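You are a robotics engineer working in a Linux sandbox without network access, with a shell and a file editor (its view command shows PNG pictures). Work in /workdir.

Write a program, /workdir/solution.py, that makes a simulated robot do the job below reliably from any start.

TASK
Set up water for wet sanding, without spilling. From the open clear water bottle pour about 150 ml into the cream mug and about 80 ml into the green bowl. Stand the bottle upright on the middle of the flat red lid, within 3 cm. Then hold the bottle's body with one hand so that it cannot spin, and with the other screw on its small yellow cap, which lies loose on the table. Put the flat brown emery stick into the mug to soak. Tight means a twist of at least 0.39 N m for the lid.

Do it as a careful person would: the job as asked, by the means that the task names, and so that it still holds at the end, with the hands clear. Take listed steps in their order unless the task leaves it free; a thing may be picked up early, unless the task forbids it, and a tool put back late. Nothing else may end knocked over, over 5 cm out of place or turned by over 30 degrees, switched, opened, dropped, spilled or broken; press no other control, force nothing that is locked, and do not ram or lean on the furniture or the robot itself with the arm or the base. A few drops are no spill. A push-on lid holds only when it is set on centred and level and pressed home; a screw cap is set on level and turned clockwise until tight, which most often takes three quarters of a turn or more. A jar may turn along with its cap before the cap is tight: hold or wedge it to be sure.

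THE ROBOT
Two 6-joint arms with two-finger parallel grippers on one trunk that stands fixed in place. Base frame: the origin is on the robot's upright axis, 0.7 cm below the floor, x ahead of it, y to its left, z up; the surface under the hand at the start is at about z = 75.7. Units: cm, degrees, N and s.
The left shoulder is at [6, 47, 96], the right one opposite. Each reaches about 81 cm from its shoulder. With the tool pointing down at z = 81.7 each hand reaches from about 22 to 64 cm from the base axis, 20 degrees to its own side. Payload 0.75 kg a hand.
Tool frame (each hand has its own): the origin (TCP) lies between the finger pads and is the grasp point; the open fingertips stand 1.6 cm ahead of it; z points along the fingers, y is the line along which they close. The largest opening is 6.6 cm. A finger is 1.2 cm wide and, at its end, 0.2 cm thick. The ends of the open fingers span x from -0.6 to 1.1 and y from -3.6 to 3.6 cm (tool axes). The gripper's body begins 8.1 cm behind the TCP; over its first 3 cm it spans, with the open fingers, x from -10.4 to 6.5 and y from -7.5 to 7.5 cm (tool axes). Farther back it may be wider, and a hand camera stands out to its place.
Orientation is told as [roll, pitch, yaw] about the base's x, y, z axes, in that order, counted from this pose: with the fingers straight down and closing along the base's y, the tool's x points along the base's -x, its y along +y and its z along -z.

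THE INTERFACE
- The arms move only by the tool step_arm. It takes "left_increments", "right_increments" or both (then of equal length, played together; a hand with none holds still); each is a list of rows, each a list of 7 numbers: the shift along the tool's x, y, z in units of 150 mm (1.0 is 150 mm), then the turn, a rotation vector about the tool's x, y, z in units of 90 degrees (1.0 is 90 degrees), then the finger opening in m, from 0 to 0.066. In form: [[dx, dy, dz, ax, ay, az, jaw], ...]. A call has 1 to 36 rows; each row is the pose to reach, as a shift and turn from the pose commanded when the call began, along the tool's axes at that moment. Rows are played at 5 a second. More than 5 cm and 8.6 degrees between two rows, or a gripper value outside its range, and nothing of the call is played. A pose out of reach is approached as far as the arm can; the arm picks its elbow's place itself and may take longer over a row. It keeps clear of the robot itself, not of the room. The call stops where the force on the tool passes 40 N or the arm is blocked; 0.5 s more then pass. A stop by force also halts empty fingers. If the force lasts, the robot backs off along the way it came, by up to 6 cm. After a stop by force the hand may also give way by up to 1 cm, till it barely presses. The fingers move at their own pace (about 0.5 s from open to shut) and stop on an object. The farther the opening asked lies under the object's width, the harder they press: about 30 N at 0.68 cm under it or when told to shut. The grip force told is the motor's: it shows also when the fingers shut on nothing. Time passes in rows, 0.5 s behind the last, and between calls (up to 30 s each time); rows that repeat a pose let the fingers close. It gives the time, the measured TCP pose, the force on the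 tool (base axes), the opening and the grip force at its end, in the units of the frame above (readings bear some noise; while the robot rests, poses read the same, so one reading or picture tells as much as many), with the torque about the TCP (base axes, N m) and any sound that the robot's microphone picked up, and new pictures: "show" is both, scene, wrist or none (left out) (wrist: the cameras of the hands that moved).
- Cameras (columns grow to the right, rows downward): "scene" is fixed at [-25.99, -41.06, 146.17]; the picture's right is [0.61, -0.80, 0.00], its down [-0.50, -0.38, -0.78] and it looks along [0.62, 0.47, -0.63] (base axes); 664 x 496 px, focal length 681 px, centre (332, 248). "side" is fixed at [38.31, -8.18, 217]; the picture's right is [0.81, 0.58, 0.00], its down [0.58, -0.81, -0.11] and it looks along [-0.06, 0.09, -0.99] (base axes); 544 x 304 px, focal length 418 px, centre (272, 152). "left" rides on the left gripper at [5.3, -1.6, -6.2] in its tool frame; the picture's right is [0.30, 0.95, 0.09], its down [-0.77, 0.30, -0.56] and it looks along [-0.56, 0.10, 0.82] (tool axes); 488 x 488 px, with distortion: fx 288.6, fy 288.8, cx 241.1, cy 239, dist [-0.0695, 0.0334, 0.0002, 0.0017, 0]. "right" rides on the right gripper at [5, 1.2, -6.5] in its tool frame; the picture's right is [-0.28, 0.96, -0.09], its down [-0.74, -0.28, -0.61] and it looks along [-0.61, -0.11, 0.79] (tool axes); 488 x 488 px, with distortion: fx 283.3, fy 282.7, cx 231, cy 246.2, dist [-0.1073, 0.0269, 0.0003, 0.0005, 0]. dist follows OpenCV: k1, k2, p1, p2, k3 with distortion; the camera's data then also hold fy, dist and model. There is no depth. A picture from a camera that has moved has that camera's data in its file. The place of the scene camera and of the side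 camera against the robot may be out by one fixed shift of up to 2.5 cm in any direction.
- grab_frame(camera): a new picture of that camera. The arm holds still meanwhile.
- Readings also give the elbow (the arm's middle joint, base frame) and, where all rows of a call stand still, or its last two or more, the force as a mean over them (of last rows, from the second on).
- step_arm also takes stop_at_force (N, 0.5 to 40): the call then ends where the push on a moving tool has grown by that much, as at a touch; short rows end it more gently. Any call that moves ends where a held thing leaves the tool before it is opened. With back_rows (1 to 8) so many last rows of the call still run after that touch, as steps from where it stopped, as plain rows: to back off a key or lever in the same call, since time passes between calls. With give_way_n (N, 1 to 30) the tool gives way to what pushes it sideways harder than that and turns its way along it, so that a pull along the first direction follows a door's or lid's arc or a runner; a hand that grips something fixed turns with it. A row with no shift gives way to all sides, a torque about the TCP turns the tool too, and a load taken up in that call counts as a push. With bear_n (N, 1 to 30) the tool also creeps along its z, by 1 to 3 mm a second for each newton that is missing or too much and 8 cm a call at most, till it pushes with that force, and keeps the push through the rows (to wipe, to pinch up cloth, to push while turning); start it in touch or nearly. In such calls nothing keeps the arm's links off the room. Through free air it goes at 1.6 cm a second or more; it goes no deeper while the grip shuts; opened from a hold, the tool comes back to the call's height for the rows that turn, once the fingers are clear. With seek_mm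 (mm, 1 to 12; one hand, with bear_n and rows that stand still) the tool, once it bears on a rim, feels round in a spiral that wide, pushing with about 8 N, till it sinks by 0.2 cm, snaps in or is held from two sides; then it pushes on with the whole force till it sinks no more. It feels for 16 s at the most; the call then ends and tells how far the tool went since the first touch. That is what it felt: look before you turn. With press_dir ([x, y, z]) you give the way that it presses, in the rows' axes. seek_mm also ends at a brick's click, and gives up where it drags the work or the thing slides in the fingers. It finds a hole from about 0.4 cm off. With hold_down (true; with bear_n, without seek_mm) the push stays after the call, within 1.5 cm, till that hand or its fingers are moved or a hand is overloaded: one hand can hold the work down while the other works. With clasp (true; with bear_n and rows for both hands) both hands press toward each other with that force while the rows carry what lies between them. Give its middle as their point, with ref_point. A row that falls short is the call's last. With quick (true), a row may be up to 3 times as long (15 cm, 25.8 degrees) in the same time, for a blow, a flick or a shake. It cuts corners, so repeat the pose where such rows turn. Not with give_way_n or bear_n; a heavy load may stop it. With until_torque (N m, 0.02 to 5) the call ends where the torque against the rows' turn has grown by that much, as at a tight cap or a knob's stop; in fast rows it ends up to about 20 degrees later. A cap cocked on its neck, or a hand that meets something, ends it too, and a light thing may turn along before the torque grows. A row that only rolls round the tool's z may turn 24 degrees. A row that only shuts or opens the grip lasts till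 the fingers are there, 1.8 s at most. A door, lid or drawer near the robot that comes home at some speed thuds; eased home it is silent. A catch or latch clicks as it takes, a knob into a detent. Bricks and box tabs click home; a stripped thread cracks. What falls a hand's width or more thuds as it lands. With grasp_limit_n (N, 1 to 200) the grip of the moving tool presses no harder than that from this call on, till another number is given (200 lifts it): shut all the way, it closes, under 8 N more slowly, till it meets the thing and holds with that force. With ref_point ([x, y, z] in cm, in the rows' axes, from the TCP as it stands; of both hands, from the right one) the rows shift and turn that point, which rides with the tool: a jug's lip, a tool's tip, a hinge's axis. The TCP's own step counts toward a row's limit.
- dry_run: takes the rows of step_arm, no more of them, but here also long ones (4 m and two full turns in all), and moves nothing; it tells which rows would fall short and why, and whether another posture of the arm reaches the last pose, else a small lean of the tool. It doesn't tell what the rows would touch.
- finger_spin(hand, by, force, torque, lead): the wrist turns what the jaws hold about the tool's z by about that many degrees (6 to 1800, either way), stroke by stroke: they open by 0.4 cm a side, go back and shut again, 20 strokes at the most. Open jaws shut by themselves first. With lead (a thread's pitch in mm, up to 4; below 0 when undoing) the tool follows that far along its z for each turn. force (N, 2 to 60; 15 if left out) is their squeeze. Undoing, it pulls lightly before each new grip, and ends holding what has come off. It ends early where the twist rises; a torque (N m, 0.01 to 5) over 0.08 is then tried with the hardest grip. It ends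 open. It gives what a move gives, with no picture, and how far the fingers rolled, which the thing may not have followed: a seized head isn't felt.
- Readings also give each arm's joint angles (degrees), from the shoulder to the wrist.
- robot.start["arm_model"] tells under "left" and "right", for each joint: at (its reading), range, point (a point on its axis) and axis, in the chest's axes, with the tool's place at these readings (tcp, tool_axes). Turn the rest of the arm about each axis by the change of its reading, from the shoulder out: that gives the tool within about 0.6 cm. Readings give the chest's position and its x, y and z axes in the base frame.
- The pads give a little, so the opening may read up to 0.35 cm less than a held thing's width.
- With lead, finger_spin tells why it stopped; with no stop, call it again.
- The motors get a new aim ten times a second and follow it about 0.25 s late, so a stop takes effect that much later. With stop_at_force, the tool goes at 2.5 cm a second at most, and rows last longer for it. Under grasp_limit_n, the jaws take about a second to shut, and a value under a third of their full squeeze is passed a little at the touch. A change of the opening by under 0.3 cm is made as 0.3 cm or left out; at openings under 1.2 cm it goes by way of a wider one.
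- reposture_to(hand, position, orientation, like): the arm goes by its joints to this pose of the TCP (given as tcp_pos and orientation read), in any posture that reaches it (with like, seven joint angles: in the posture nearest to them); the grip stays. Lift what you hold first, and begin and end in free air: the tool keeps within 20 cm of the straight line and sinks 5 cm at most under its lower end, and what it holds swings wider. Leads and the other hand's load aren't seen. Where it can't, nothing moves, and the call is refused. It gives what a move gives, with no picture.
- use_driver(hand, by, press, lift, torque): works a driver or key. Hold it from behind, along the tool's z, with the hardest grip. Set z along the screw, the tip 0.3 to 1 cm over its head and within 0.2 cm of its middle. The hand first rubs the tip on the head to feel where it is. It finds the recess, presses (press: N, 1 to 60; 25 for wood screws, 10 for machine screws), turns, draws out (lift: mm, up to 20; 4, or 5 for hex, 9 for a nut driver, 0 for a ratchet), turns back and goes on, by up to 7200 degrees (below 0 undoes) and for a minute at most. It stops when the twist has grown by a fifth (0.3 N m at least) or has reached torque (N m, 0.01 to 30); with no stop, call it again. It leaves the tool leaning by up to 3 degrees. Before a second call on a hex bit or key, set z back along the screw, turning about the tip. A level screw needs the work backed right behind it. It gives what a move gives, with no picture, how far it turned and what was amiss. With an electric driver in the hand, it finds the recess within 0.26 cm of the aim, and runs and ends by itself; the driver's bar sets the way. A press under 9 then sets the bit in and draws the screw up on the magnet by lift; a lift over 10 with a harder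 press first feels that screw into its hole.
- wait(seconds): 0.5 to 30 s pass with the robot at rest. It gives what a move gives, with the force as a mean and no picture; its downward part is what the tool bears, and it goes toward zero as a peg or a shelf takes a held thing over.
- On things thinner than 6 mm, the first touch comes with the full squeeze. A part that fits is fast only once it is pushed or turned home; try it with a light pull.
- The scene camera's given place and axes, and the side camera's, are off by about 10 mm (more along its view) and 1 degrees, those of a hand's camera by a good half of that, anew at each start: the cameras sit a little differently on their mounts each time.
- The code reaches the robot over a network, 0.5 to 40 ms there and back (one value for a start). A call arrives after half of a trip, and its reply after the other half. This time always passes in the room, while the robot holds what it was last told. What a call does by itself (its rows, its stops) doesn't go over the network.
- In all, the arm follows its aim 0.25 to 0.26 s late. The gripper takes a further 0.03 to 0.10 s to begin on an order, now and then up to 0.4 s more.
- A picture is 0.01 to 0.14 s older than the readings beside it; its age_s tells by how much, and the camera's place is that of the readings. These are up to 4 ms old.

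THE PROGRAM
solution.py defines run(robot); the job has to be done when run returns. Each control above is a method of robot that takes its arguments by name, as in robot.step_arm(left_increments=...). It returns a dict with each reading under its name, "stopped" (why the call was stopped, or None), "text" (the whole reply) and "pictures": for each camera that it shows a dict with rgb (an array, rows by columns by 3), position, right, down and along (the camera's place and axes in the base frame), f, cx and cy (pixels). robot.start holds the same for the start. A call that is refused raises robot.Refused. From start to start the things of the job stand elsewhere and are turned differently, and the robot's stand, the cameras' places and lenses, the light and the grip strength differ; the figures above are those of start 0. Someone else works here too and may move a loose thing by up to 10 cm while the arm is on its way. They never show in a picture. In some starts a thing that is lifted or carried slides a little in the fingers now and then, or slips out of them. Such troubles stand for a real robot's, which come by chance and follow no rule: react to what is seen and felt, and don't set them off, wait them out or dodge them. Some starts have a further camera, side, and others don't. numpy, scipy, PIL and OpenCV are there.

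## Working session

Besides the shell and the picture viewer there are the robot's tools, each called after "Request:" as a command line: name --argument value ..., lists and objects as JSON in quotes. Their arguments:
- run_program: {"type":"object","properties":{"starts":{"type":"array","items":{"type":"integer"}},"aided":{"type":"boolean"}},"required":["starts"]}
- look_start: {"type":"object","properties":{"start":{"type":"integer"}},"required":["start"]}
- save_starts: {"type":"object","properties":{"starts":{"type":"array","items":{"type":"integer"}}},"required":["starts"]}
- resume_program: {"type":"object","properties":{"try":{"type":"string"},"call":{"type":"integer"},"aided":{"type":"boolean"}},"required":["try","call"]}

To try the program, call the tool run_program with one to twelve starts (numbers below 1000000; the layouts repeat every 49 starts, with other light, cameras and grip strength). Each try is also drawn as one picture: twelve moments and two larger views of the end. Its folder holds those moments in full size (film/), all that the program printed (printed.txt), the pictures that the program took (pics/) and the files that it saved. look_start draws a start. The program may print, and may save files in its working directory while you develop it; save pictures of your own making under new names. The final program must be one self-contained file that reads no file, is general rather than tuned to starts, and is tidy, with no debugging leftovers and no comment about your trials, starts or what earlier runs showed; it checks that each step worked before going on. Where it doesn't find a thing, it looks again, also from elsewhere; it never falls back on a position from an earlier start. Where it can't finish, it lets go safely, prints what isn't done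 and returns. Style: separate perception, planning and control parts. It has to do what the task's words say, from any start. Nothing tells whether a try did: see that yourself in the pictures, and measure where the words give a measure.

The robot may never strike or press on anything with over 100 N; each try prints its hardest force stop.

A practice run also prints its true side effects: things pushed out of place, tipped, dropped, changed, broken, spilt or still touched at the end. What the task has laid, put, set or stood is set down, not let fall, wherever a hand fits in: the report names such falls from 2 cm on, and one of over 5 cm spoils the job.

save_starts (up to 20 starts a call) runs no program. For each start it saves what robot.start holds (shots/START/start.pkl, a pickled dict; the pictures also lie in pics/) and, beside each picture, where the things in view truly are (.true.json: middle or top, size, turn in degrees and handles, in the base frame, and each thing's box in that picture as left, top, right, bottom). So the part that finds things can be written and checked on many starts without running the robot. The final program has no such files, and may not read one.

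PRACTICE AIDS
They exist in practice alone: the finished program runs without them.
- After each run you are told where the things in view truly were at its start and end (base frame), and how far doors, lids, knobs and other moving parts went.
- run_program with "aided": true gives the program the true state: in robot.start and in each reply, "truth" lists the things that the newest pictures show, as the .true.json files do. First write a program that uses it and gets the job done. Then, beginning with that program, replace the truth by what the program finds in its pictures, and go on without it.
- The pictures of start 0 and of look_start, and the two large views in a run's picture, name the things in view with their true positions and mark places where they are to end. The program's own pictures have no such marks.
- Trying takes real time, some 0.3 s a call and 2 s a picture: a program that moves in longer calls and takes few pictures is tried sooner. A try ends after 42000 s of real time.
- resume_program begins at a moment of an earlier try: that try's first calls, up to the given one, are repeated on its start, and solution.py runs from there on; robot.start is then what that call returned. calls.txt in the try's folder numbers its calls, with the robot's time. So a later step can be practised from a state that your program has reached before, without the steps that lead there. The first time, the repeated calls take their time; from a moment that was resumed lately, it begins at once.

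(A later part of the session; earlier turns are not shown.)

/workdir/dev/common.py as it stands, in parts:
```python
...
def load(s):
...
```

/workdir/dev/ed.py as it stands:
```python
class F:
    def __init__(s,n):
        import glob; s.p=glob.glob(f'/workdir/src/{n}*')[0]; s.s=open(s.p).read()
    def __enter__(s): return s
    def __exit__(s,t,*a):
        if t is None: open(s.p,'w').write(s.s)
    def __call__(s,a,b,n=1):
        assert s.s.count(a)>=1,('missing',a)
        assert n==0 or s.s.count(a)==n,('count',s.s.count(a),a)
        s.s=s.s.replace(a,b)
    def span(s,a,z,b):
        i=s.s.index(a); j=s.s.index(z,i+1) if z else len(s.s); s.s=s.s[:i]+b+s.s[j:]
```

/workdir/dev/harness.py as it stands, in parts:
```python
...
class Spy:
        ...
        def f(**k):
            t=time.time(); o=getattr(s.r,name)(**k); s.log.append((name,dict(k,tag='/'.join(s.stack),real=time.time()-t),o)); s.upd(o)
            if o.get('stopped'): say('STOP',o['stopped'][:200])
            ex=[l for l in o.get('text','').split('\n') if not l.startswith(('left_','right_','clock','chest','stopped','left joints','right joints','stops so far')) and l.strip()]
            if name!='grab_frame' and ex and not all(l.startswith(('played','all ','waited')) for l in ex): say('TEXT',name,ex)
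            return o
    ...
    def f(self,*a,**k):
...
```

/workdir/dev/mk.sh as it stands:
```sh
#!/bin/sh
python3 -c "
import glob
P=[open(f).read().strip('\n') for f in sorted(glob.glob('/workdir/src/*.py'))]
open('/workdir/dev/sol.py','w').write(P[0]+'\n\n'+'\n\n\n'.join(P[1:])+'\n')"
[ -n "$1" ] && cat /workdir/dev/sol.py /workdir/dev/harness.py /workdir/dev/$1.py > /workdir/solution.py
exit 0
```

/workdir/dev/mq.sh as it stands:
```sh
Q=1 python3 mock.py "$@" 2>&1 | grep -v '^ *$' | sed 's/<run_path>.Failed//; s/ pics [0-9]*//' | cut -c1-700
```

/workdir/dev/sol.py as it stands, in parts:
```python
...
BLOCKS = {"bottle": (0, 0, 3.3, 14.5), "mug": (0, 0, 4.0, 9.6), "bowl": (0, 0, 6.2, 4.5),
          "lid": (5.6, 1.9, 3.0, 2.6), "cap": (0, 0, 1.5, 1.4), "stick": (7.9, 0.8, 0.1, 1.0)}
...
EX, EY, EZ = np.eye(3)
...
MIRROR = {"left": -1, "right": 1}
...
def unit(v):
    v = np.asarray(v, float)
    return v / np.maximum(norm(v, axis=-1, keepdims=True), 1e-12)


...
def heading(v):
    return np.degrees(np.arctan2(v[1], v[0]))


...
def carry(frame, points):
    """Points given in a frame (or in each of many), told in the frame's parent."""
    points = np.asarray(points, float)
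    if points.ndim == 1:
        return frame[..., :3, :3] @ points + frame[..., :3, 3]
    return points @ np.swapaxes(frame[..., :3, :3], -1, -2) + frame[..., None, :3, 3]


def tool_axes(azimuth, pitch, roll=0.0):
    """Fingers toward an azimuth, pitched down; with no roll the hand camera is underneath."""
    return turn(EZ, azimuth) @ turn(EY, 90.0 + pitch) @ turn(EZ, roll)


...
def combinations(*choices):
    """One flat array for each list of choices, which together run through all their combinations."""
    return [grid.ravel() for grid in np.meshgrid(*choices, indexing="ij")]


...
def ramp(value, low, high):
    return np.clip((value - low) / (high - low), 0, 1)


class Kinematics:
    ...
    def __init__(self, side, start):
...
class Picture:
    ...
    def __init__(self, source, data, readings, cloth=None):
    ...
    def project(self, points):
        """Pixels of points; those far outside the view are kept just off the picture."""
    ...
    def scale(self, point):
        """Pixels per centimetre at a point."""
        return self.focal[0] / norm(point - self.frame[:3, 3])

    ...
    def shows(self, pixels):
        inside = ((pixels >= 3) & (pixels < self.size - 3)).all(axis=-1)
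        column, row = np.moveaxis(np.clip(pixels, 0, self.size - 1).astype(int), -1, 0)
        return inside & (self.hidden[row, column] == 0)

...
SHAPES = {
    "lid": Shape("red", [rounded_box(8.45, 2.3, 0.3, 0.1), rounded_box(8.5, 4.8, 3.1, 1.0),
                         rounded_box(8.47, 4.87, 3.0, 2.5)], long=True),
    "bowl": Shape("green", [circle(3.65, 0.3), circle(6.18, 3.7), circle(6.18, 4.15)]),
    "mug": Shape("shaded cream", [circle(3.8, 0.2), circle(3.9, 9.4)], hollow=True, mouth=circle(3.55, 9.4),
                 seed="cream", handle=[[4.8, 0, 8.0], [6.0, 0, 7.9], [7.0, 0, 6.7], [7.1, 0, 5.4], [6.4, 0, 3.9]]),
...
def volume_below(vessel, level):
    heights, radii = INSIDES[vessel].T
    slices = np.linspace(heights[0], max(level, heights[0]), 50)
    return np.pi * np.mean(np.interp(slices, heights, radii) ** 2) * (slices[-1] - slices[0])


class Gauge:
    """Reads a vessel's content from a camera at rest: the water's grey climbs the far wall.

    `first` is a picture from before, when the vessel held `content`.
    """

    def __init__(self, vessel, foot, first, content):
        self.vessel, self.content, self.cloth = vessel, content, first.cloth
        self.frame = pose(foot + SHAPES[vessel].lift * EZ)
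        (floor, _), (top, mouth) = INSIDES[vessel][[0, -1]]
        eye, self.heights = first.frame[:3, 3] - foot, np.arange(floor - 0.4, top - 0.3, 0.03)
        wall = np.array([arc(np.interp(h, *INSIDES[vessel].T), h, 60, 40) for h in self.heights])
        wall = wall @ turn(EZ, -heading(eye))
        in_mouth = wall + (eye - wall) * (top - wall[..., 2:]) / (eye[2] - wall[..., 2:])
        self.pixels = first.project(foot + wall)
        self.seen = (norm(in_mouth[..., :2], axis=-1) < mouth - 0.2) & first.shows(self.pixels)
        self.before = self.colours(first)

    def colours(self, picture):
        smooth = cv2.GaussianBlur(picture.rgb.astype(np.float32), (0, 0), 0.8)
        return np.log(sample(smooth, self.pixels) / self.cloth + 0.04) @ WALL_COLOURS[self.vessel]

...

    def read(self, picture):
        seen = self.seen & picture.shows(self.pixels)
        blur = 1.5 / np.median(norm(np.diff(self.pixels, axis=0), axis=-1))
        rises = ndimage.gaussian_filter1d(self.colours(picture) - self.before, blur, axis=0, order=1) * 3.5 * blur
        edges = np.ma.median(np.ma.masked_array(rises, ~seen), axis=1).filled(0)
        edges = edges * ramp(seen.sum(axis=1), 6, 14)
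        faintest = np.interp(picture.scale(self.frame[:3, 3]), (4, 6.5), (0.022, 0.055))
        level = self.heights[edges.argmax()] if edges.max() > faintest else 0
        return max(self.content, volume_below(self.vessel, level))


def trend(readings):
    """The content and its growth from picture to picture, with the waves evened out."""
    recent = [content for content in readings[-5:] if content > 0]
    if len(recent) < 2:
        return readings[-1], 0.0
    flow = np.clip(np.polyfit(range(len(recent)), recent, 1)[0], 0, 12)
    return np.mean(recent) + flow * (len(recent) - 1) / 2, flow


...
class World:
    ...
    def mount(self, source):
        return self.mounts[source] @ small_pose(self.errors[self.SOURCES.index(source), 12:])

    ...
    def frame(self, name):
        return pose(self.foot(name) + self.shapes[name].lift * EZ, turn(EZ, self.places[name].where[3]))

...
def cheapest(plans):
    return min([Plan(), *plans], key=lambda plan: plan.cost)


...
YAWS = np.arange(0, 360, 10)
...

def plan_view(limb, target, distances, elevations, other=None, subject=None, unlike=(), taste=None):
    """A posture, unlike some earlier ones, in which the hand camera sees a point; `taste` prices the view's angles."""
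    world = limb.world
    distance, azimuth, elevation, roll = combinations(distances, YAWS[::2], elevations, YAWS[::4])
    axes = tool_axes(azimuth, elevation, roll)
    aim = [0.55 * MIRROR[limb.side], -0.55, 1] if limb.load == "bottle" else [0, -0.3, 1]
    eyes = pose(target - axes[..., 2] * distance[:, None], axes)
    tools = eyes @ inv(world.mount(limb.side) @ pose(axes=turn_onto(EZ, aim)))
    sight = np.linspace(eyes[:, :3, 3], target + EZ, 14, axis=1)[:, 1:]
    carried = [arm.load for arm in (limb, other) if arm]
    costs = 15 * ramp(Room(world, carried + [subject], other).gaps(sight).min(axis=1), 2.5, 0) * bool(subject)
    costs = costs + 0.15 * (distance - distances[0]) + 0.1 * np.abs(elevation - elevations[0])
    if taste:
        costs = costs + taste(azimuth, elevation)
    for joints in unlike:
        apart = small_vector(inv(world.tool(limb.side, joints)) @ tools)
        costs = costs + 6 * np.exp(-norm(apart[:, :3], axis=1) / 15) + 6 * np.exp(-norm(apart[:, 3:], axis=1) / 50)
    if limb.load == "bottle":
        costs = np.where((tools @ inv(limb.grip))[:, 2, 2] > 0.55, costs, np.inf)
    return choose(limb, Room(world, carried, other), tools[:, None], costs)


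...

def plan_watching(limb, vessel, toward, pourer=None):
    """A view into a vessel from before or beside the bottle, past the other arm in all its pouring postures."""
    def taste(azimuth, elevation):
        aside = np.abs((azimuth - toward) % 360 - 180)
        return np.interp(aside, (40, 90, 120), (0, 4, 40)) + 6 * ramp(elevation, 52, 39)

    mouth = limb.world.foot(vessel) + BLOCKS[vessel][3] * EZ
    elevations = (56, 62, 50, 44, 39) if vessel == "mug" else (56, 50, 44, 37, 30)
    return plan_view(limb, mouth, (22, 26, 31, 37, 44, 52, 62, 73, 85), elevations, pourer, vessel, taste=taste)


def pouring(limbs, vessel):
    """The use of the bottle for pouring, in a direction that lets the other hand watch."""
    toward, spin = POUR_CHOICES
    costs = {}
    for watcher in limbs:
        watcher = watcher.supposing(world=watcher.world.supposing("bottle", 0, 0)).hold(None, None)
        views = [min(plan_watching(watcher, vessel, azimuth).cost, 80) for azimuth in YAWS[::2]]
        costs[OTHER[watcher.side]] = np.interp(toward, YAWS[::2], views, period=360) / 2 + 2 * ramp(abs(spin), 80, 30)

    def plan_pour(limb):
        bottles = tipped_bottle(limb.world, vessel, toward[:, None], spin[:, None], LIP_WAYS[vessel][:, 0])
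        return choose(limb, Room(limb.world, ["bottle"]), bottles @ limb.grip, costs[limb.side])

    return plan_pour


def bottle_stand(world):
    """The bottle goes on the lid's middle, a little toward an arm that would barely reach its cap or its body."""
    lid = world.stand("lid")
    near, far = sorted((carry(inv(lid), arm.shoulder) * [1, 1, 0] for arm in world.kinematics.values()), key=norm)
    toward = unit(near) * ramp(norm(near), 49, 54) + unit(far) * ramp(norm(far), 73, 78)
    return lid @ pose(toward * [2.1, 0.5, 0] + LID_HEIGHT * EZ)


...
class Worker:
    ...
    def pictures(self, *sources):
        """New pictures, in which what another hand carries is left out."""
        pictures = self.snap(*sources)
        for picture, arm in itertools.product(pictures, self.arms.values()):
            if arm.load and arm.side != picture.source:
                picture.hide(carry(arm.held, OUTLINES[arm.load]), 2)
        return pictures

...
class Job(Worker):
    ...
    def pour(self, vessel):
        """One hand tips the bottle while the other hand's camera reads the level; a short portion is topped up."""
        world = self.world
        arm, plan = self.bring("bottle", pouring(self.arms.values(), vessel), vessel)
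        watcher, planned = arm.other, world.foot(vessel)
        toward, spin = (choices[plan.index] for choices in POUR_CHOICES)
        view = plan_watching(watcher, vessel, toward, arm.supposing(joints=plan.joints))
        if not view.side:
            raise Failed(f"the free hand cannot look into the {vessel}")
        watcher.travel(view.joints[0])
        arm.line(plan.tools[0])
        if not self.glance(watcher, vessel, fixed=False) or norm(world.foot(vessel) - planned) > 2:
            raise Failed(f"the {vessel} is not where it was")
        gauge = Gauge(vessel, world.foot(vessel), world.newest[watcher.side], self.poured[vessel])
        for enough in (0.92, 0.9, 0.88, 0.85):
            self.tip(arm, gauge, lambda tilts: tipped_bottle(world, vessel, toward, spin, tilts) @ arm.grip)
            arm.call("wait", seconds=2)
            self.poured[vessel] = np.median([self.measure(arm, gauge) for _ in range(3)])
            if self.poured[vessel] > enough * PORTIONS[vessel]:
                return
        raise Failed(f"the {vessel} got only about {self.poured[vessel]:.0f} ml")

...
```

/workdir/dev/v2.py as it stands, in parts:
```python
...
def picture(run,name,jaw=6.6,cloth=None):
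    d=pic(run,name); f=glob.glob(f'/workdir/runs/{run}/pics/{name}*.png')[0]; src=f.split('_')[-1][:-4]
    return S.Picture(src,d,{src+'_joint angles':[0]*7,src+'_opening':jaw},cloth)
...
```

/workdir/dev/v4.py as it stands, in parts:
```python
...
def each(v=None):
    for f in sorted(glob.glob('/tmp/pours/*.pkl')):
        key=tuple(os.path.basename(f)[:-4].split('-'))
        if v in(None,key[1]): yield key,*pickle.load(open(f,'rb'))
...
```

View /tmp/a.png

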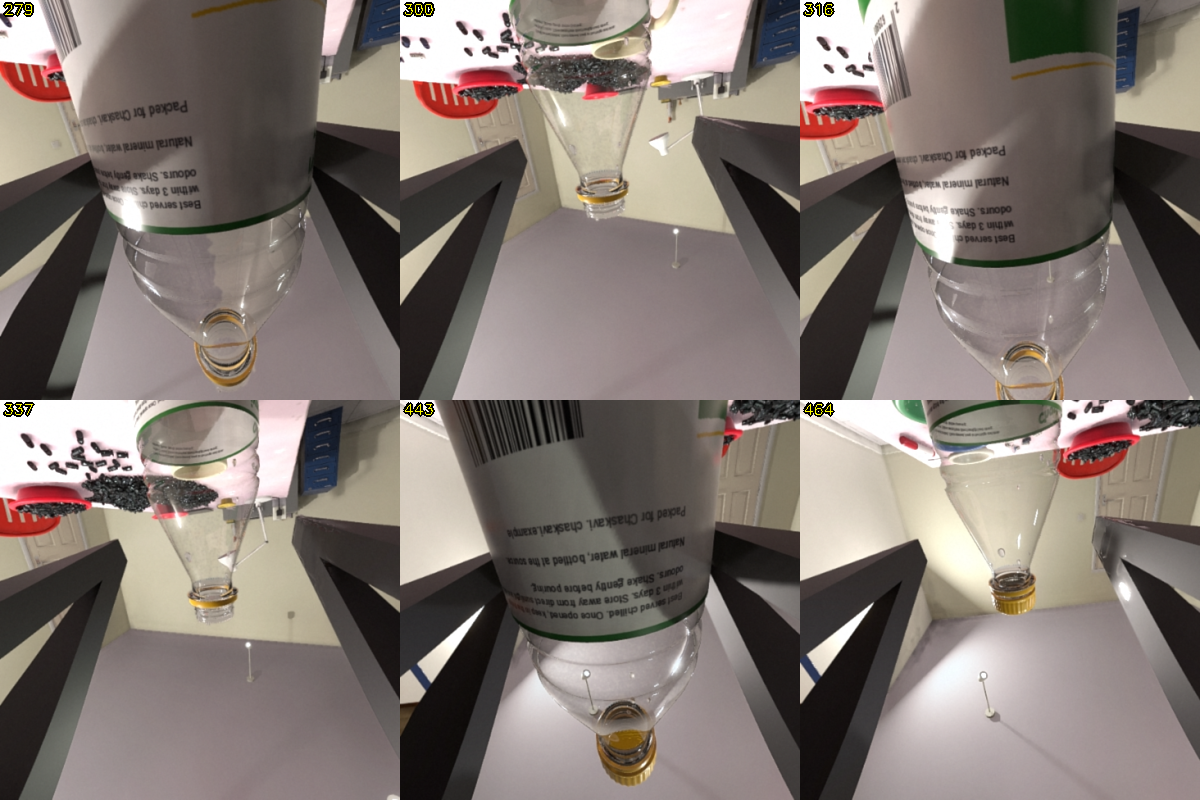

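```bash
cd /workdir/dev; grep -ln "class Gauge" ../src/*; grep -ln "def plan_view" ../src/*; grep -ln "def plan_watching" ../src/*; grep -ln "def bottle_stand" ../src/*; grep -ln "gauge = Gauge" ../src/*; cp -r ../src /tmp/src032; grep -n "Gauge\|gauge" mock.py harness.py f0.py | head -20
```

```text
../src/25_water.py
../src/60_moves.py
../src/60_moves.py
../src/60_moves.py
../src/90_steps.py
harness.py:73:READ=[]; _read=Gauge.read
harness.py:76:Gauge.read=gread
```

```bash
cd /workdir/dev; python3 - <<'E'
from ed import F
with F('25') as f:
    f('''    `first` is a picture from before, when the vessel held `content`.
''','''    `earlier` are pictures from when the vessel held `content`; they also tell how grainy the camera is.
''')
    f('''    def __init__(self, vessel, foot, first, content):
''','''    def __init__(self, vessel, foot, earlier, content):
        first = earlier[0]
''')
    f('''        self.before = self.colours(first)
''','''        self.before = np.mean([self.colours(picture) for picture in earlier], axis=0)
        grain = np.abs([self.edges(picture) for picture in earlier]).max()
        self.faintest = np.clip(3 * grain, np.interp(first.scale(foot), (4, 6.3), (0.03, 0.055)), 0.055)
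''')
    f.span('''    def read(self, picture):''','''def trend''','''    def edges(self, picture):
        """How strongly each height of the wall looks like the water's edge."""
        seen = self.seen & picture.shows(self.pixels)
        blur = 1.5 / np.median(norm(np.diff(self.pixels, axis=0), axis=-1))
        rises = ndimage.gaussian_filter1d(self.colours(picture) - self.before, blur, axis=0, order=1) * 3.5 * blur
        return np.ma.median(np.ma.masked_array(rises, ~seen), axis=1).filled(0) * ramp(seen.sum(axis=1), 6, 14)

    def read(self, picture):
        edges = self.edges(picture)
        level = self.heights[edges.argmax()] if edges.max() > self.faintest else 0
        return max(self.content, volume_below(self.vessel, level))


''')
with F('60') as f:
    f('''def plan_view(limb, target, distances, elevations, other=None, subject=None, unlike=(), taste=None):
    """A posture, unlike some earlier ones, in which the hand camera sees a point; `taste` prices the view's angles."""
    world = limb.world
    distance, azimuth, elevation, roll = combinations(distances, YAWS[::2], elevations, YAWS[::4])
    axes = tool_axes(azimuth, elevation, roll)
    aim = [0.55 * MIRROR[limb.side], -0.55, 1] if limb.load == "bottle" else [0, -0.3, 1]
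''','''def plan_view(limb, target, distances, elevations, other=None, subject=None, unlike=(), taste=None, aim=None):
    """A posture, unlike some earlier ones, in which the hand camera sees a point.

    `taste` prices the view's angles, and `aim` is the point's direction in the camera's frame.
    """
    world, outward = limb.world, heading(target - limb.kinematics.shoulder)
    distance, azimuth, elevation, roll = combinations(distances, outward + YAWS[::2], elevations, YAWS[::4])
    axes = tool_axes(azimuth, elevation, roll)
    if aim is None:
        aim = [0.55 * MIRROR[limb.side], -0.55, 1] if limb.load == "bottle" else [0, -0.3, 1]
''')
    f.span('''def plan_watching''','''def pouring''','''def plan_watching(limb, vessel, toward, pourer=None):
    """A view into a vessel from before or beside the bottle, past the other arm in all its pouring postures.

    From far off the camera gets higher by looking between its fingers.
    """
    def taste(azimuth, elevation):
        aside = np.abs((azimuth - toward) % 360 - 180)
        shallow = 6 * ramp(elevation, 52, 39) + 8 * ramp(elevation, 44, 39) * (vessel == "mug")
        return np.interp(aside, (40, 90, 120), (0, 4, 40)) + shallow

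    mouth = limb.world.foot(vessel) + BLOCKS[vessel][3] * EZ
    view = partial(plan_view, limb, mouth, other=pourer, subject=vessel, taste=taste)
    near = view((22, 26, 31, 37, 44), (56, 62, 50, 44))
    far = view((50, 58, 66, 74, 85), (50, 46, 44, 42, 39) if vessel == "mug" else (50, 44, 37, 30),
               aim=carry(inv(limb.world.mount(limb.side)), -1.5 * EZ))
    return cheapest([near, far._replace(cost=far.cost + 5)])


''')
    f('''    toward = unit(near) * ramp(norm(near), 49, 54) + unit(far) * ramp(norm(far), 73, 78)
''','''    toward = unit(near) * ramp(norm(near), 49, 54) + unit(far) * np.interp(norm(far), (73, 78, 88, 98), (0, 1, 1, 0))
''')
with F('90') as f:
    f('''        gauge = Gauge(vessel, world.foot(vessel), world.newest[watcher.side], self.poured[vessel])
''','''        earlier = [world.newest[watcher.side], *self.pictures(*[watcher.side] * 4)]
        gauge = Gauge(vessel, world.foot(vessel), earlier, self.poured[vessel])
''')
E
sh mk.sh; awk 'length>120' sol.py; cat > v7.py <<'E'
from v4 import *
for key,P,foot in each('mug'):
    if key[0] not in('33_332','33_306'): continue
    G=S.Gauge('mug',foot,P[:5],0); print(key,'faintest',round(G.faintest,3)); print(' '.join(f'{G.read(p):.0f}/{G.edges(p).max()*1000:.0f}' for p in P[5:]))
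E
python3 v7.py; sed -n 1,200p mock.py | grep -n "Gauge\|measure\|pictures\|newest\|solution" | head -20
```

```text
('33_306', 'mug', '0') faintest 0.032
0/7 0/6 0/8 0/5 0/7 0/9 0/6 0/7 0/9 0/11 0/2 0/4 0/3 0/6 0/5 0/5 0/5 0/8 0/4 0/8 0/7 0/5 0/9 0/4 0/8 0/27 140/38 155/38 147/52 155/59 155/58
('33_332', 'mug', '0') faintest 0.049
0/9 0/15 0/7 0/10 0/7 0/6 0/3 0/9 0/13 0/7 0/10 0/20 0/14 0/11 0/10 0/10 0/7 0/11 0/13 0/18 0/5 0/6 0/23 0/9 0/13 0/14 0/11 0/19 0/13 0/20 0/19 0/12 0/4 0/10 0/6 0/12 0/14 0/11 0/12 0/15 0/5 0/8
('33_332', 'mug', '1') faintest 0.041
0/4 0/16 0/8 0/7 0/11 0/6 0/12 0/7 0/6 0/11 0/9 0/13 0/11 0/7 0/9 0/10 0/15 0/16 0/6 0/24 0/5 0/7 0/7 0/12 0/4 0/10 0/7 0/11 0/5 0/9 0/15 0/5 0/9 0/17 0/6 0/11 0/13 0/17 0/14 0/15 0/20 0/9 0/8 0/16 0/6 0/8 0/15 0/8 0/11 0/4 0/4 0/5 0/7 0/14 0/13 0/8 0/11 0/19 0/6 0/15 0/8 0/13 0/19 0/16 0/14 0/17 0/15 0/16 0/27 0/12 0/12 0/9 0/8 0/5 0/2 0/10 0/9 0/17 0/10 0/9 0/16
('33_332', 'mug', '2') faintest 0.055
0/5 0/15 0/15 0/6 0/12 0/19 0/16 0/11 0/6 0/15 0/10 0/12 0/19 0/17 0/10 0/11 0/12 0/15 0/5 0/26 0/14 0/18 0/31 0/19 0/14 0/31 0/27 0/18 0/27 0/30 0/26 0/39 0/25 0/31 0/28 0/20 0/35 0/32 0/38 0/31 0/36 0/37 0/32 0/55 0/39 0/41 0/33 0/29 142/56 137/72 0/52 137/74 141/86 137/81 144/95 145/76 157/66 161/74 153/73 152/83
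1:# a kinematic stand-in for the robot with flat-coloured pictures, to test the program's logic offline
17:        s.P={c:Picture(c,d,st) for c,d in st['pictures'].items()}; s.M={c:(inv(read_tool(st,c)) if c in s.K else np.eye(4))@p.frame for c,p in s.P.items()}
22:        o=dict(clock=s.clock,stopped=stopped,text=text or stopped or '',pictures={c:s.render(c) for c in cams})
50:        F=p.frame; return dict(s.st['pictures'][c],rgb=cv2.GaussianBlur(cv2.resize(im,None,fx=1/3,fy=1/3,interpolation=cv2.INTER_AREA),(0,0),.5),position=F[:3,3],right=F[:3,0],down=F[:3,1],along=F[:3,2])
97:                            else: s.drop(h); s.jaw[h]=0; s.cmd[h]=s.tool(h); return s.reply(stopped='the held thing left the tool; the commanded pose is now the measured one')
106:                                s.cmd[h]=s.tool(h); return s.reply(stopped='the torque grew by the amount asked; the commanded pose is now the measured one')
126:SRC='/workdir/solution.py'
129:    SRC=f'/tmp/sol_{os.getpid()}.py'; shutil.copy('/workdir/solution.py',SRC)
```

```bash
cd /workdir/dev; sh mk.sh; diff sol032.py sol.py | grep -c '^[<>]'; sed -n 124,175p mock.py
```

```text
55
    if os.environ.get('Q') and not bad and R.events[-1:]==['soak'] and set(R.events)<={'soak','tight'} and R.ml['spill']<1 and abs(R.ml['mug']-150)<12 and abs(R.ml['bowl']-80)<8 and 'RAISED' not in ''.join(txt): return f"{n}:{R.clock:.0f}/{R.ml['mug']:.0f}/{R.ml['bowl']:.0f}"
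    return f"{n} sim {R.clock:.0f} cpu {time.time()-t:.0f} pics {R.npic} ml {R.ml['mug']:.0f}/{R.ml['bowl']:.0f}/{R.ml['spill']:.0f} lid {norm((R.T['bottle']-R.T['lid'])[:2,3]):.1f} {','.join(R.events)} {bad or ''}"
SRC='/workdir/solution.py'
if __name__=='__main__':
    import shutil; from multiprocessing import Pool; from functools import partial
    SRC=f'/tmp/sol_{os.getpid()}.py'; shutil.copy('/workdir/solution.py',SRC)
    with Pool(2,maxtasksperchild=1) as P:
        for r in P.imap(partial(once,trouble=int(sys.argv[2]) if len(sys.argv)>2 else 0),eval(sys.argv[1])): print(r if len(r)<19 else '\n'+r+'\n',end=' ',flush=True)
```

```bash
cd /workdir/dev; sed -i "s#shutil.copy('/workdir/solution.py',SRC)#shutil.copy(os.environ.get('SOL','/workdir/solution.py'),SRC)#" mock.py
cat sol.py > /tmp/solv.py; cat >> /tmp/solv.py <<'E'

_gi=Gauge.__init__
def gi(s,v,foot,earlier,content):
    _gi(s,v,foot,earlier,content); p=earlier[0]; e=p.frame[:3,3]-foot-BLOCKS[v][3]*EZ
    open('/tmp/views.txt','a').write(f"{v} at {foot[:2].round()} d{norm(e):.0f} el{np.degrees(np.arcsin(e[2]/norm(e))):.0f} low{volume_below(v,s.heights[s.seen.sum(1)>10][0]):.0f} elbow{p.joints[2]:.0f} px{p.project(foot).round()} jaw{p.jaw:.1f} shown{p.shows(p.project(carry(s.frame,SHAPES[v].points))).mean():.2f}\n")
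Gauge.__init__=gi
E
rm -f /tmp/views.txt; time SOL=/tmp/solv.py sh mq.sh '[10,12,38,19,21,24]'; echo; cat /tmp/views.txt
```

```text
10:418/151/83 12:466/150/78 38:411/150/81 19:417/149/78 21:517/149/80 24:526/150/79 

mug at [ 66. -49.] d74 el44 low75 elbow33 px[226. 275.] jaw6.6 shown1.00
mug at [53. 50.] d66 el44 low73 elbow50 px[231. 295.] jaw6.6 shown1.00
bowl at [ 57. -74.] d86 el31 low0 elbow37 px[212. 265.] jaw6.6 shown1.00
bowl at [63. 11.] d32 el56 low0 elbow64 px[238. 179.] jaw6.6 shown1.00
mug at [54. 44.] d66 el44 low73 elbow50 px[246. 325.] jaw6.6 shown1.00
mug at [49. 40.] d51 el44 low65 elbow58 px[228. 308.] jaw6.6 shown1.00
bowl at [57. 13.] d26 el56 low0 elbow52 px[255. 182.] jaw6.6 shown1.00
bowl at [63. 10.] d26 el56 low0 elbow61 px[242. 189.] jaw6.6 shown1.00
mug at [46. 31.] d38 el50 low0 elbow58 px[229. 203.] jaw6.6 shown1.00
mug at [28. 30.] d45 el56 low0 elbow68 px[229. 175.] jaw6.6 shown1.00
bowl at [ 49. -11.] d22 el56 low0 elbow82 px[248. 191.] jaw6.6 shown1.00
bowl at [ 45. -14.] d22 el56 low0 elbow83 px[251. 182.] jaw6.6 shown1.00
real	1m25.010s
user	2m44.045s
sys	0m1.590s
```

```bash
cd /workdir/dev; python3 - <<'E'
from ed import F
with F('60') as f:
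    f("outward + YAWS[::2], elevations, YAWS[::4])","outward + YAWS[::2], elevations, YAWS[3::4])")
    f("(50, 58, 66, 74, 85)","(50, 57, 64, 71, 78, 85)")
E
sh mk.sh; awk 'length>120' sol.py; tail -6 /tmp/solv.py > /tmp/tail.py; cat sol.py /tmp/tail.py > /tmp/solv.py; rm -f /tmp/views.txt; time SOL=/tmp/solv.py timeout 575 sh mq.sh '[10,12,38]+[i for i in range(26) if i not in(10,12)]'; echo; awk '{for(i=1;i<=NF;i++) if($i ~ /^d[0-9]+$/ && substr($i,2)+0>36) print}' /tmp/views.txt
```

```text
10:418/150/78 
12 sim 470 cpu 29 ml 148/78/0 lid 0.3 tight,reach,soak 
 38:418/147/81 0:480/150/81 1:511/149/81 2:488/149/77 3:496/150/79 4:516/151/80 5:463/152/78 6:476/150/81 7:419/151/80 8:491/153/80 9:522/150/82 11:489/151/81 13:455/151/82 14:449/151/80 15:512/149/80 16:512/153/78 17:522/151/80 18:488/151/81 19:416/150/79 20:516/153/79 21:509/151/80 22:479/149/80 23:442/151/81 24:532/151/80 25:462/149/79 

mug at [ 66. -49.] d78 el44 low76 elbow40 px[221. 273.] jaw6.6 shown1.00
mug at [53. 50.] d71 el44 low75 elbow56 px[226. 293.] jaw6.6 shown1.00
bowl at [ 57. -74.] d86 el30 low0 elbow68 px[208. 262.] jaw6.6 shown1.00
mug at [54. 44.] d64 el44 low73 elbow59 px[224. 319.] jaw6.6 shown1.00
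bowl at [ 52. -24.] d38 el56 low0 elbow60 px[262. 165.] jaw6.6 shown1.00
bowl at [ 56. -20.] d37 el56 low0 elbow61 px[263. 183.] jaw6.6 shown1.00
mug at [49. 40.] d57 el46 low49 elbow53 px[222. 303.] jaw6.6 shown1.00
mug at [46. 31.] d37 el50 low0 elbow68 px[250. 207.] jaw6.6 shown1.00
mug at [27. 30.] d45 el56 low0 elbow64 px[245. 180.] jaw6.6 shown1.00
real	6m45.990s
user	12m54.150s
sys	0m7.880s
```

```bash
cd /workdir/dev; rm -f /tmp/views.txt; time SOL=/tmp/solv.py timeout 575 sh mq.sh '[i for i in range(26,49) if i!=38]'; echo; awk '{for(i=1;i<=NF;i++) if($i ~ /^d[0-9]+$/ && substr($i,2)+0>36) print}' /tmp/views.txt
```

```text
26:522/150/80 27:420/151/80 28:479/149/81 29:509/150/79 30:425/152/80 31:473/149/81 32:462/151/79 33:478/150/79 34:492/151/79 35:464/150/79 36:492/152/81 37:492/152/79 39:471/149/81 40:466/152/82 41:441/149/81 42:470/152/81 43:492/151/79 44:475/149/80 
45 sim 515 cpu 29 ml 152/79/0 lid 0.5 reach,tight,soak 
 46:511/150/79 47:449/152/82 48:477/149/82 

real	5m8.099s
user	9m59.276s
sys	0m7.132s
```

```bash
cd /workdir/dev; grep -n "reach" mock.py | cut -c1-260; sed -n 70,92p mock.py | cut -c1-240
```

```text
82:                    if 'reach' not in s.events: s.events.append('reach')
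117:            if s.twist>300: s.events.append('tight' if s.held else 'unheld'); text='the twist reached 0.55 N m'
            p=carry(inv(s.T[n])@T,[0,0,tip])
            if (p>lo).all() and (p<hi).all(): return n
    def step_arm(s,show=None,**k):
        for h in s.K:
            R=np.array(k.get(h+'_increments',[])); C=s.cmd[h]; prev=C
            if len(R)>36: raise Refused('rows')
            for r in R:
                T=C@small_pose(r[:6]*np.repeat([15,90],3)); D=inv(prev)@T; prev=T
                if norm(D[:3,3])>5 or np.degrees(Rotation.from_matrix(D[:3,:3]).magnitude())>(8.6 if r[:5].any() else 24) or not 0<=r[6]<=.066: raise Refused('long row')
            for r in R:
                s.cmd[h]=C@small_pose(r[:6]*np.repeat([15,90],3)); Q=[s.K[h].inverse(s.cmd[h],b) for b in(1,-1)]; q=min(Q,key=lambda q:np.abs(q-s.qc[h]).sum())
                if s.K[h].margin(q)<-2 or np.abs(q-s.qc[h]).max()>100:
                    if 'reach' not in s.events: s.events.append('reach')
                    if np.isnan(q).any(): continue
                s.qc[h]=q; f=np.array([.1,.9,.4,.1,.25,.1]); t=q+[0,.9+.7*(s.held.get(h,[0])[0]=='bottle'),.35,0,0,0]; s.q[h]=np.clip(s.q[h],t-f,t+f); j=r[6]*100
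                if h in s.held:
                    n,g=s.held[h]
                    if j>W[n]: s.drop(h)
                    else:
                        s.T[n]=s.tool(h)@g; T=s.T[n]
                        if n!='stick' and T[2,2]>.99:
                            d=norm((T-s.T['bottle'])[:2,3]); z=s.z+2.3*(norm((T-s.T['lid'])[:2,3])<4)+(n=='cap')*(20.6 if d<.12 else 21.25 if d<2.5 else 0)
                            if T[2,3]<z:
```

```bash
cd /workdir/dev; python3 - <<'E'
s=open('mock.py').read()
s=s.replace("""if 'reach' not in s.events: s.events.append('reach')""","""if 'reach' not in s.events:
                        s.events.append('reach'); import traceback; print('REACH',h,s.qc[h].round(),q.round(),'/'.join(f.name for f in traceback.extract_stack()[-11:-4]),flush=True)""")
open('mock.py','w').write(s)
E
SOL=/tmp/solv.py sh mq.sh '[12,45]'
```

```text
12 sim 470 cpu 27 ml 148/78/0 lid 0.3 tight,reach,soak 
45 sim 515 cpu 27 ml 152/79/0 lid 0.5 reach,tight,soak 
```

```bash
cd /workdir/dev; sed -i "s/\[-11:-4\]),flush=True)/[-11:-4]),flush=True,file=sys.stderr)/" mock.py; SOL=/tmp/solv.py sh mq.sh '[12,45]'; python3 -c "
from common import *
st,_,_=load(0); print(st['arm_model']['right']['range'])"
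```

```text
REACH right [ 22. -20. 122. -29.   5. 122.] [ 24. -18. 123.  86.  -0.   2.] bring/take/pick_up/reach/travel/glide/play
REACH left [ 59.  40.  53. 142.   2.  -7.] [61. 43. 51. 46. -0. 95.] stand_bottle/bring/locate/find/travel/glide/play
12 sim 470 cpu 26 ml 148/78/0 lid 0.3 tight,reach,soak 
45 sim 515 cpu 27 ml 152/79/0 lid 0.5 reach,tight,soak 
[[-175.0, 175.0], [-104.0, 70.0], [0.0, 0.0], [2.0, 178.0], [-175.0, 175.0], [-105.0, 126.0], [-175.0, 175.0]]
```

```bash
cd /workdir/dev; sh mk.sh; cp sol.py sol034.py; cp sol.py /workdir/solution.py; cd /workdir; python3 -c "import solution; print('ok')"; python3 -m pyflakes solution.py 2>&1 | head; grep -c "open(\|pickle\|truth\|imwrite" solution.py; wc -l solution.py
```

```text
ok
python3.13: No module named pyflakes
0
2011 solution.py
```

Request:
run_program --starts '[353,355,381,362,402,404,430,364,367,388,389,348]'

```text
start 353: the program ran to its end; ended at 481 s after 348 calls; force stops 0; side effects: none; picture: runs/034_start353/film.png
truly, at the start (base frame, cm): water bottle middle [54.2, 37.5, 86.6], turned -57.0 degrees; mug middle [52.3, 49.2, 80.7], turned -139.0 degrees; bowl middle [63.8, 11.3, 78.2], turned 103.0 degrees; lid middle [44.2, 20.9, 77.8], turned 90.0 degrees; emery stick middle [43.6, 2.5, 76.5], turned 83.0 degrees
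truly, at the end (base frame, cm): water bottle middle [43.8, 18.4, 88.9], turned -71.0 degrees; mug middle [52.3, 49.2, 80.7], turned -139.0 degrees; bowl middle [63.8, 11.3, 78.2], turned 103.0 degrees; lid middle [44.2, 21.0, 77.8], turned 90.0 degrees; emery stick middle [54.6, 49.2, 83.6], turned 129.0 degrees; lid middle [43.8, 18.4, 99.3], turned 165.0 degrees
truly, parts that move: cord lock button slides from 0 (shut) to 4 (open) mm: -0 at the start, -0 to -0 on the way, -0 at the end
Done: about 147 ml in the mug and 79 ml in the bowl.

start 355: the program ran to its end; ended at 586 s after 461 calls; force stops 0; side effects: none; picture: runs/034_start355/film.png
truly, at the start (base frame, cm): water bottle middle [64.3, -58.0, 86.6], turned -139.0 degrees; mug middle [64.5, -48.1, 80.7], turned 136.0 degrees; bowl middle [57.7, -74.8, 78.2], turned -146.0 degrees; lid middle [48.3, -57.5, 77.8], turned 46.0 degrees; emery stick middle [44.1, -77.1, 76.4], turned 51.0 degrees; lid middle [56.8, -50.3, 76.6], turned 56.0 degrees
truly, at the end (base frame, cm): water bottle middle [48.4, -57.2, 88.9], turned 104.0 degrees; mug middle [68.2, -40.9, 80.7], turned 137.0 degrees; bowl middle [57.7, -74.8, 78.2], turned -146.0 degrees; lid middle [48.3, -57.5, 77.8], turned 46.0 degrees; emery stick middle [67.9, -42.4, 83.6], turned 1.0 degrees; lid middle [48.4, -57.2, 99.3], turned 85.0 degrees
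truly, parts that move: cord lock button slides from 0 (shut) to 4 (open) mm: -0 at the start, -0 to -0 on the way, -0 at the end
Done: about 148 ml in the mug and 82 ml in the bowl.

start 381: the program ran to its end; ended at 453 s after 353 calls; force stops 0; side effects: none; picture: runs/034_start381/film.png
truly, at the start (base frame, cm): water bottle middle [50.1, 28.0, 86.5], turned -165.0 degrees; mug middle [53.3, 42.9, 80.6], turned -113.0 degrees; bowl middle [57.7, 13.0, 78.1], turned 171.0 degrees; lid middle [37.4, 23.3, 77.7], turned 87.0 degrees; emery stick middle [45.8, 2.5, 76.4], turned -3.0 degrees; lid middle [39.5, 34.1, 76.5], turned 40.0 degrees
truly, at the end (base frame, cm): water bottle middle [37.7, 21.0, 88.8], turned -141.0 degrees; mug middle [53.3, 42.9, 80.6], turned -113.0 degrees; bowl middle [57.7, 13.0, 78.1], turned 171.0 degrees; lid middle [37.6, 23.7, 77.7], turned 87.0 degrees; emery stick middle [54.2, 43.0, 83.5], turned 99.0 degrees; lid middle [37.7, 21.0, 99.2], turned 129.0 degrees
truly, parts that move: cord lock button slides from 0 (shut) to 4 (open) mm: -0 at the start, -0 to -0 on the way, -0 at the end
Done: about 150 ml in the mug and 88 ml in the bowl.

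start 362: the program ran to its end; ended at 494 s after 359 calls; force stops 0; side effects: none; picture: runs/034_start362/film.png
truly, at the start (base frame, cm): water bottle middle [60.0, 28.5, 86.6], turned -120.0 degrees; mug middle [51.2, 39.3, 80.7], turned -33.0 degrees; bowl middle [63.2, 10.4, 78.2], turned 168.0 degrees; lid middle [45.5, 16.3, 77.8], turned 93.0 degrees; emery stick middle [38.7, -0.8, 76.4], turned -105.0 degrees; lid middle [46.7, 28.2, 76.6], turned 126.0 degrees
truly, at the end (base frame, cm): water bottle middle [45.6, 15.6, 88.9], turned -129.0 degrees; mug middle [51.2, 39.3, 80.7], turned -33.0 degrees; bowl middle [63.2, 10.4, 78.2], turned 168.0 degrees; lid middle [45.4, 16.4, 77.8], turned 94.0 degrees; emery stick middle [50.6, 41.5, 83.6], turned -131.0 degrees; lid middle [45.6, 15.6, 99.2], turned -159.0 degrees
truly, parts that move: cord lock button slides from 0 (shut) to 4 (open) mm: -0 at the start, -0 to -0 on the way, -0 at the end
Done: about 155 ml in the mug and 77 ml in the bowl.

start 402: the program ran to its end; ended at 589 s after 450 calls; force stops 0; side effects: none; picture: runs/034_start402/film.png
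truly, at the start (base frame, cm): water bottle middle [54.2, 37.5, 86.6], turned -57.0 degrees; mug middle [52.3, 49.2, 80.7], turned -139.0 degrees; bowl middle [63.8, 11.3, 78.2], turned 103.0 degrees; lid middle [44.2, 20.9, 77.8], turned 90.0 degrees; emery stick middle [43.6, 2.5, 76.5], turned 83.0 degrees
truly, at the end (base frame, cm): water bottle middle [44.2, 19.3, 88.9], turned -78.0 degrees; mug middle [52.3, 49.2, 80.7], turned -139.0 degrees; bowl middle [63.8, 11.3, 78.2], turned 103.0 degrees; lid middle [43.9, 21.0, 77.8], turned 91.0 degrees; emery stick middle [55.1, 49.8, 83.6], turned 157.0 degrees
truly, parts that move: cord lock button slides from 0 (shut) to 4 (open) mm: -0 at the start, -0 to -0 on the way, -0 at the end
Done: about 149 ml in the mug and 79 ml in the bowl.

start 404: the program ran to its end; ended at 504 s after 435 calls; force stops 0; side effects: none; picture: runs/034_start404/film.png
truly, at the start (base frame, cm): water bottle middle [64.3, -58.0, 86.6], turned -139.0 degrees; mug middle [64.5, -48.1, 80.7], turned 136.0 degrees; bowl middle [57.7, -74.8, 78.2], turned -146.0 degrees; lid middle [48.3, -57.5, 77.8], turned 46.0 degrees; emery stick middle [44.1, -77.1, 76.4], turned 51.0 degrees; lid middle [56.8, -50.3, 76.6], turned 56.0 degrees
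truly, at the end (base frame, cm): water bottle middle [48.8, -56.5, 88.9], turned 117.0 degrees; mug middle [64.5, -48.1, 80.7], turned 136.0 degrees; bowl middle [57.7, -74.8, 78.2], turned -146.0 degrees; lid middle [48.4, -57.5, 77.8], turned 46.0 degrees; emery stick middle [44.1, -77.1, 76.4], turned 51.0 degrees; lid middle [48.8, -56.5, 99.5], turned -25.0 degrees
truly, parts that move: cord lock button slides from 0 (shut) to 4 (open) mm: -0 at the start, -0 to -0 on the way, -0 at the end
Not done: screw the cap tight, leave the bottle on the lid's middle, put the stick into the mug (the fingers missed the cap).

start 430: the program ran to its end; ended at 459 s after 367 calls; force stops 0; side effects: none; picture: runs/034_start430/film.png
truly, at the start (base frame, cm): water bottle middle [50.1, 28.0, 86.5], turned -165.0 degrees; mug middle [53.3, 42.9, 80.6], turned -113.0 degrees; bowl middle [57.7, 13.0, 78.1], turned 171.0 degrees; lid middle [37.4, 23.3, 77.7], turned 87.0 degrees; emery stick middle [45.8, 2.5, 76.4], turned -3.0 degrees; lid middle [39.5, 34.1, 76.5], turned 40.0 degrees
truly, at the end (base frame, cm): water bottle middle [37.5, 21.3, 88.9], turned -148.0 degrees; mug middle [53.3, 42.9, 80.6], turned -113.0 degrees; bowl middle [57.7, 13.0, 78.1], turned 171.0 degrees; lid middle [38.2, 23.4, 77.7], turned 85.0 degrees; emery stick middle [54.2, 43.0, 83.5], turned 101.0 degrees; lid middle [37.7, 21.3, 99.2], turned 121.0 degrees
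truly, parts that move: cord lock button slides from 0 (shut) to 4 (open) mm: -0 at the start, -0 to -0 on the way, -0 at the end
Done: about 157 ml in the mug and 90 ml in the bowl.

start 364: the program ran to its end; ended at 571 s after 389 calls; force stops 0; side effects: none; picture: runs/034_start364/film.png
truly, at the start (base frame, cm): water bottle middle [42.7, -0.7, 86.1], turned -4.0 degrees; mug middle [44.6, 32.8, 80.2], turned 136.0 degrees; bowl middle [49.0, -11.1, 77.7], turned -93.0 degrees; lid middle [31.6, -1.1, 77.3], turned 89.0 degrees; emery stick middle [31.6, -20.7, 76.0], turned 61.0 degrees; lid middle [33.1, 10.6, 76.1], turned 82.0 degrees; cord lock button middle [56.6, 14.6, 76.0], slid to -0.0 (shut 0.0, open 0.4); cord lock middle [57.5, 15.3, 76.0], turned 39.0 degrees; springless cord lock middle [54.8, 28.6, 76.0], turned 63.0 degrees; cord lock button middle [56.5, 25.0, 76.0], slid to -0.0 (shut 0.0, open 0.4); blocked cord lock middle [58.1, 18.7, 76.0], turned 148.0 degrees; blocked cord lock middle [57.3, 24.2, 76.0], turned -139.0 degrees; cord lock button middle [57.9, 22.2, 76.0], slid to -0.0 (shut 0.0, open 0.4); cord lock button middle [55.3, 29.6, 76.0], slid to -0.0 (shut 0.0, open 0.4); cord lock middle [58.8, 21.6, 76.0], turned -124.0 degrees; cord lock button middle [60.9, 17.9, 76.0], slid to -0.0 (shut 0.0, open 0.4)
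truly, at the end (base frame, cm): water bottle middle [31.1, -2.3, 88.4], turned 12.0 degrees; mug middle [44.6, 32.8, 80.2], turned 136.0 degrees; bowl middle [49.0, -11.1, 77.7], turned -93.0 degrees; lid middle [31.7, -1.1, 77.3], turned 89.0 degrees; emery stick middle [47.5, 31.5, 83.1], turned 177.0 degrees; lid middle [31.1, -2.3, 98.8], turned -170.0 degrees
truly, parts that move: cord lock button slides from 0 (shut) to 4 (open) mm: -0 at the start, -0 to -0 on the way, -0 at the end
Done: about 140 ml in the mug and 80 ml in the bowl.

start 367: the program ran to its end; ended at 402 s after 284 calls; force stops 0; side effects: water bottle tipped; spilled 176 ml or g; something was spilt; picture: runs/034_start367/film.png
truly, at the start (base frame, cm): water bottle middle [41.7, 13.2, 84.8], turned 76.0 degrees; mug middle [29.5, 31.0, 78.9], turned 16.0 degrees; bowl middle [45.0, -13.6, 76.4], turned 81.0 degrees; lid middle [27.9, -3.6, 76.0], turned 94.0 degrees; emery stick middle [32.7, -22.3, 74.7], turned 4.0 degrees; lid middle [28.9, 7.9, 74.8], turned 113.0 degrees; cord lock button middle [52.0, 13.1, 74.7], slid to -0.0 (shut 0.0, open 0.4); springless cord lock middle [49.7, 27.0, 74.7], turned 65.0 degrees; cord lock middle [52.9, 13.9, 74.7], turned 41.0 degrees; blocked cord lock middle [52.4, 22.7, 74.7], turned -137.0 degrees; blocked cord lock middle [53.4, 17.3, 74.7], turned 150.0 degrees; cord lock middle [54.0, 20.2, 74.7], turned -122.0 degrees; bowl middle [62.1, -8.3, 76.4], turned 91.0 degrees
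truly, at the end (base frame, cm): water bottle middle [37.7, 46.2, 77.4], turned 83.0 degrees; mug middle [28.4, 30.6, 78.9], turned 15.0 degrees; bowl middle [45.0, -13.6, 76.4], turned 81.0 degrees; lid middle [27.9, -3.6, 76.0], turned 94.0 degrees; emery stick middle [32.7, -22.3, 74.7], turned 4.0 degrees
truly, parts that move: cord lock button slides from 0 (shut) to 4 (open) mm: -0 at the start, -0 to -0 on the way, -0 at the end
Not done: pour into the mug, pour into the bowl, stand the bottle on the lid, set the cap on, screw the cap tight, leave the bottle on the lid's middle, put the stick into the mug (stopped in row 8 (left hand): the held thing left the tool; the commanded pose is now the measured one).

start 388: the program ran to its end; ended at 549 s after 387 calls; force stops 0; side effects: none; picture: runs/034_start388/film.png
truly, at the start (base frame, cm): water bottle middle [40.3, 13.9, 84.8], turned 126.0 degrees; mug middle [25.9, 19.5, 78.9], turned 22.0 degrees; bowl middle [49.4, -14.5, 76.4], turned 18.0 degrees; lid middle [27.8, -4.6, 76.0], turned 96.0 degrees; emery stick middle [31.6, -16.4, 74.7], turned -165.0 degrees; lid middle [27.2, 7.2, 74.8], turned 132.0 degrees; springless cord lock middle [47.2, 27.7, 74.7], turned 70.0 degrees; cord lock button middle [47.5, 28.8, 74.7], slid to -0.0 (shut 0.0, open 0.4); cord lock button middle [49.3, 24.4, 74.7], slid to -0.0 (shut 0.0, open 0.4); blocked cord lock middle [50.2, 23.6, 74.7], turned -132.0 degrees; cord lock button middle [51.0, 21.8, 74.7], slid to -0.0 (shut 0.0, open 0.4); blocked cord lock middle [51.7, 18.3, 74.7], turned 156.0 degrees; cord lock middle [52.0, 21.3, 74.7], turned -117.0 degrees; cord lock button middle [52.1, 19.3, 74.7], slid to -0.0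 (shut 0.0, open 0.4); cord lock button middle [50.7, 14.0, 74.7], slid to -0.0 (shut 0.0, open 0.4); cord lock middle [51.5, 14.9, 74.7], turned 46.0 degrees
truly, at the end (base frame, cm): water bottle middle [27.9, -4.3, 87.1], turned -85.0 degrees; mug middle [25.9, 19.5, 78.9], turned 22.0 degrees; bowl middle [49.4, -14.5, 76.4], turned 18.0 degrees; lid middle [27.8, -4.5, 76.0], turned 96.0 degrees; emery stick middle [25.0, 20.2, 81.8], turned -121.0 degrees; lid middle [27.9, -4.3, 97.5], turned 156.0 degrees
truly, parts that move: cord lock button slides from 0 (shut) to 4 (open) mm: -0 at the start, -0 to -0 on the way, -0 at the end
Done: about 149 ml in the mug and 80 ml in the bowl.

start 389: the program ran to its end; ended at 610 s after 407 calls; force stops 0; side effects: none; picture: runs/034_start389/film.png
truly, at the start (base frame, cm): water bottle middle [40.5, 2.3, 85.2], turned -46.0 degrees; mug middle [35.6, 26.4, 79.3], turned -135.0 degrees; bowl middle [43.4, -20.7, 76.8], turned -139.0 degrees; lid middle [28.4, -3.0, 76.4], turned 87.0 degrees; emery stick middle [25.4, -19.2, 75.0], turned 37.0 degrees; lid middle [31.4, 8.1, 75.2], turned 90.0 degrees; springless cord lock middle [52.8, 25.7, 75.1], turned 61.0 degrees; cord lock button middle [54.1, 11.6, 75.1], slid to -0.0 (shut 0.0, open 0.4); cord lock button middle [54.4, 22.0, 75.1], slid to -0.0 (shut 0.0, open 0.4); cord lock middle [55.0, 12.3, 75.1], turned 37.0 degrees; blocked cord lock middle [55.1, 21.1, 75.1], turned -141.0 degrees; blocked cord lock middle [55.7, 15.6, 75.1], turned 146.0 degrees; cord lock button middle [55.6, 19.2, 75.1], slid to -0.0 (shut 0.0, open 0.4); cord lock middle [56.5, 18.5, 75.1], turned -126.0 degrees; cord lock button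 middle [58.5, 14.7, 75.1], slid to -0.0 (shut 0.0, open 0.4); cord lock button middle [58.5, 22.7, 75.1], slid to -0.0 (shut 0.0, open 0.4)
truly, at the end (base frame, cm): water bottle middle [28.1, -3.2, 87.5], turned -25.0 degrees; mug middle [35.6, 26.4, 79.3], turned -135.0 degrees; bowl middle [43.4, -20.7, 76.8], turned -139.0 degrees; lid middle [27.5, -3.0, 76.4], turned 87.0 degrees; emery stick middle [35.7, 26.4, 82.1], turned 51.0 degrees
truly, parts that move: cord lock button slides from 0 (shut) to 4 (open) mm: -0 at the start, -0 to -0 on the way, -0 at the end
Done: about 157 ml in the mug and 84 ml in the bowl.

start 348: the program ran to its end; ended at 616 s after 455 calls; force stops 1, the hardest at 40 N; side effects: none; picture: runs/034_start348/film.png
truly, at the start (base frame, cm): water bottle middle [49.6, -5.5, 86.1], turned 141.0 degrees; mug middle [46.9, 23.9, 80.2], turned 145.0 degrees; bowl middle [56.5, -20.4, 77.7], turned -97.0 degrees; lid middle [38.2, -10.7, 77.3], turned 97.0 degrees; emery stick middle [30.5, -21.4, 75.9], turned 95.0 degrees; lid middle [38.3, 0.3, 76.1], turned 102.0 degrees
truly, at the end (base frame, cm): water bottle middle [38.0, -10.8, 88.4], turned 131.0 degrees; mug middle [46.9, 23.9, 80.2], turned 145.0 degrees; bowl middle [56.5, -20.4, 77.7], turned -97.0 degrees; lid middle [38.7, -10.7, 77.3], turned 98.0 degrees; emery stick middle [47.4, 21.7, 83.0], turned 53.0 degrees; lid middle [38.2, -10.8, 98.8], turned -131.0 degrees
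truly, parts that move: cord lock button slides from 0 (shut) to 4 (open) mm: -0 at the start, -0 to -0 on the way, -0 at the end
Done: about 152 ml in the mug and 85 ml in the bowl.
```

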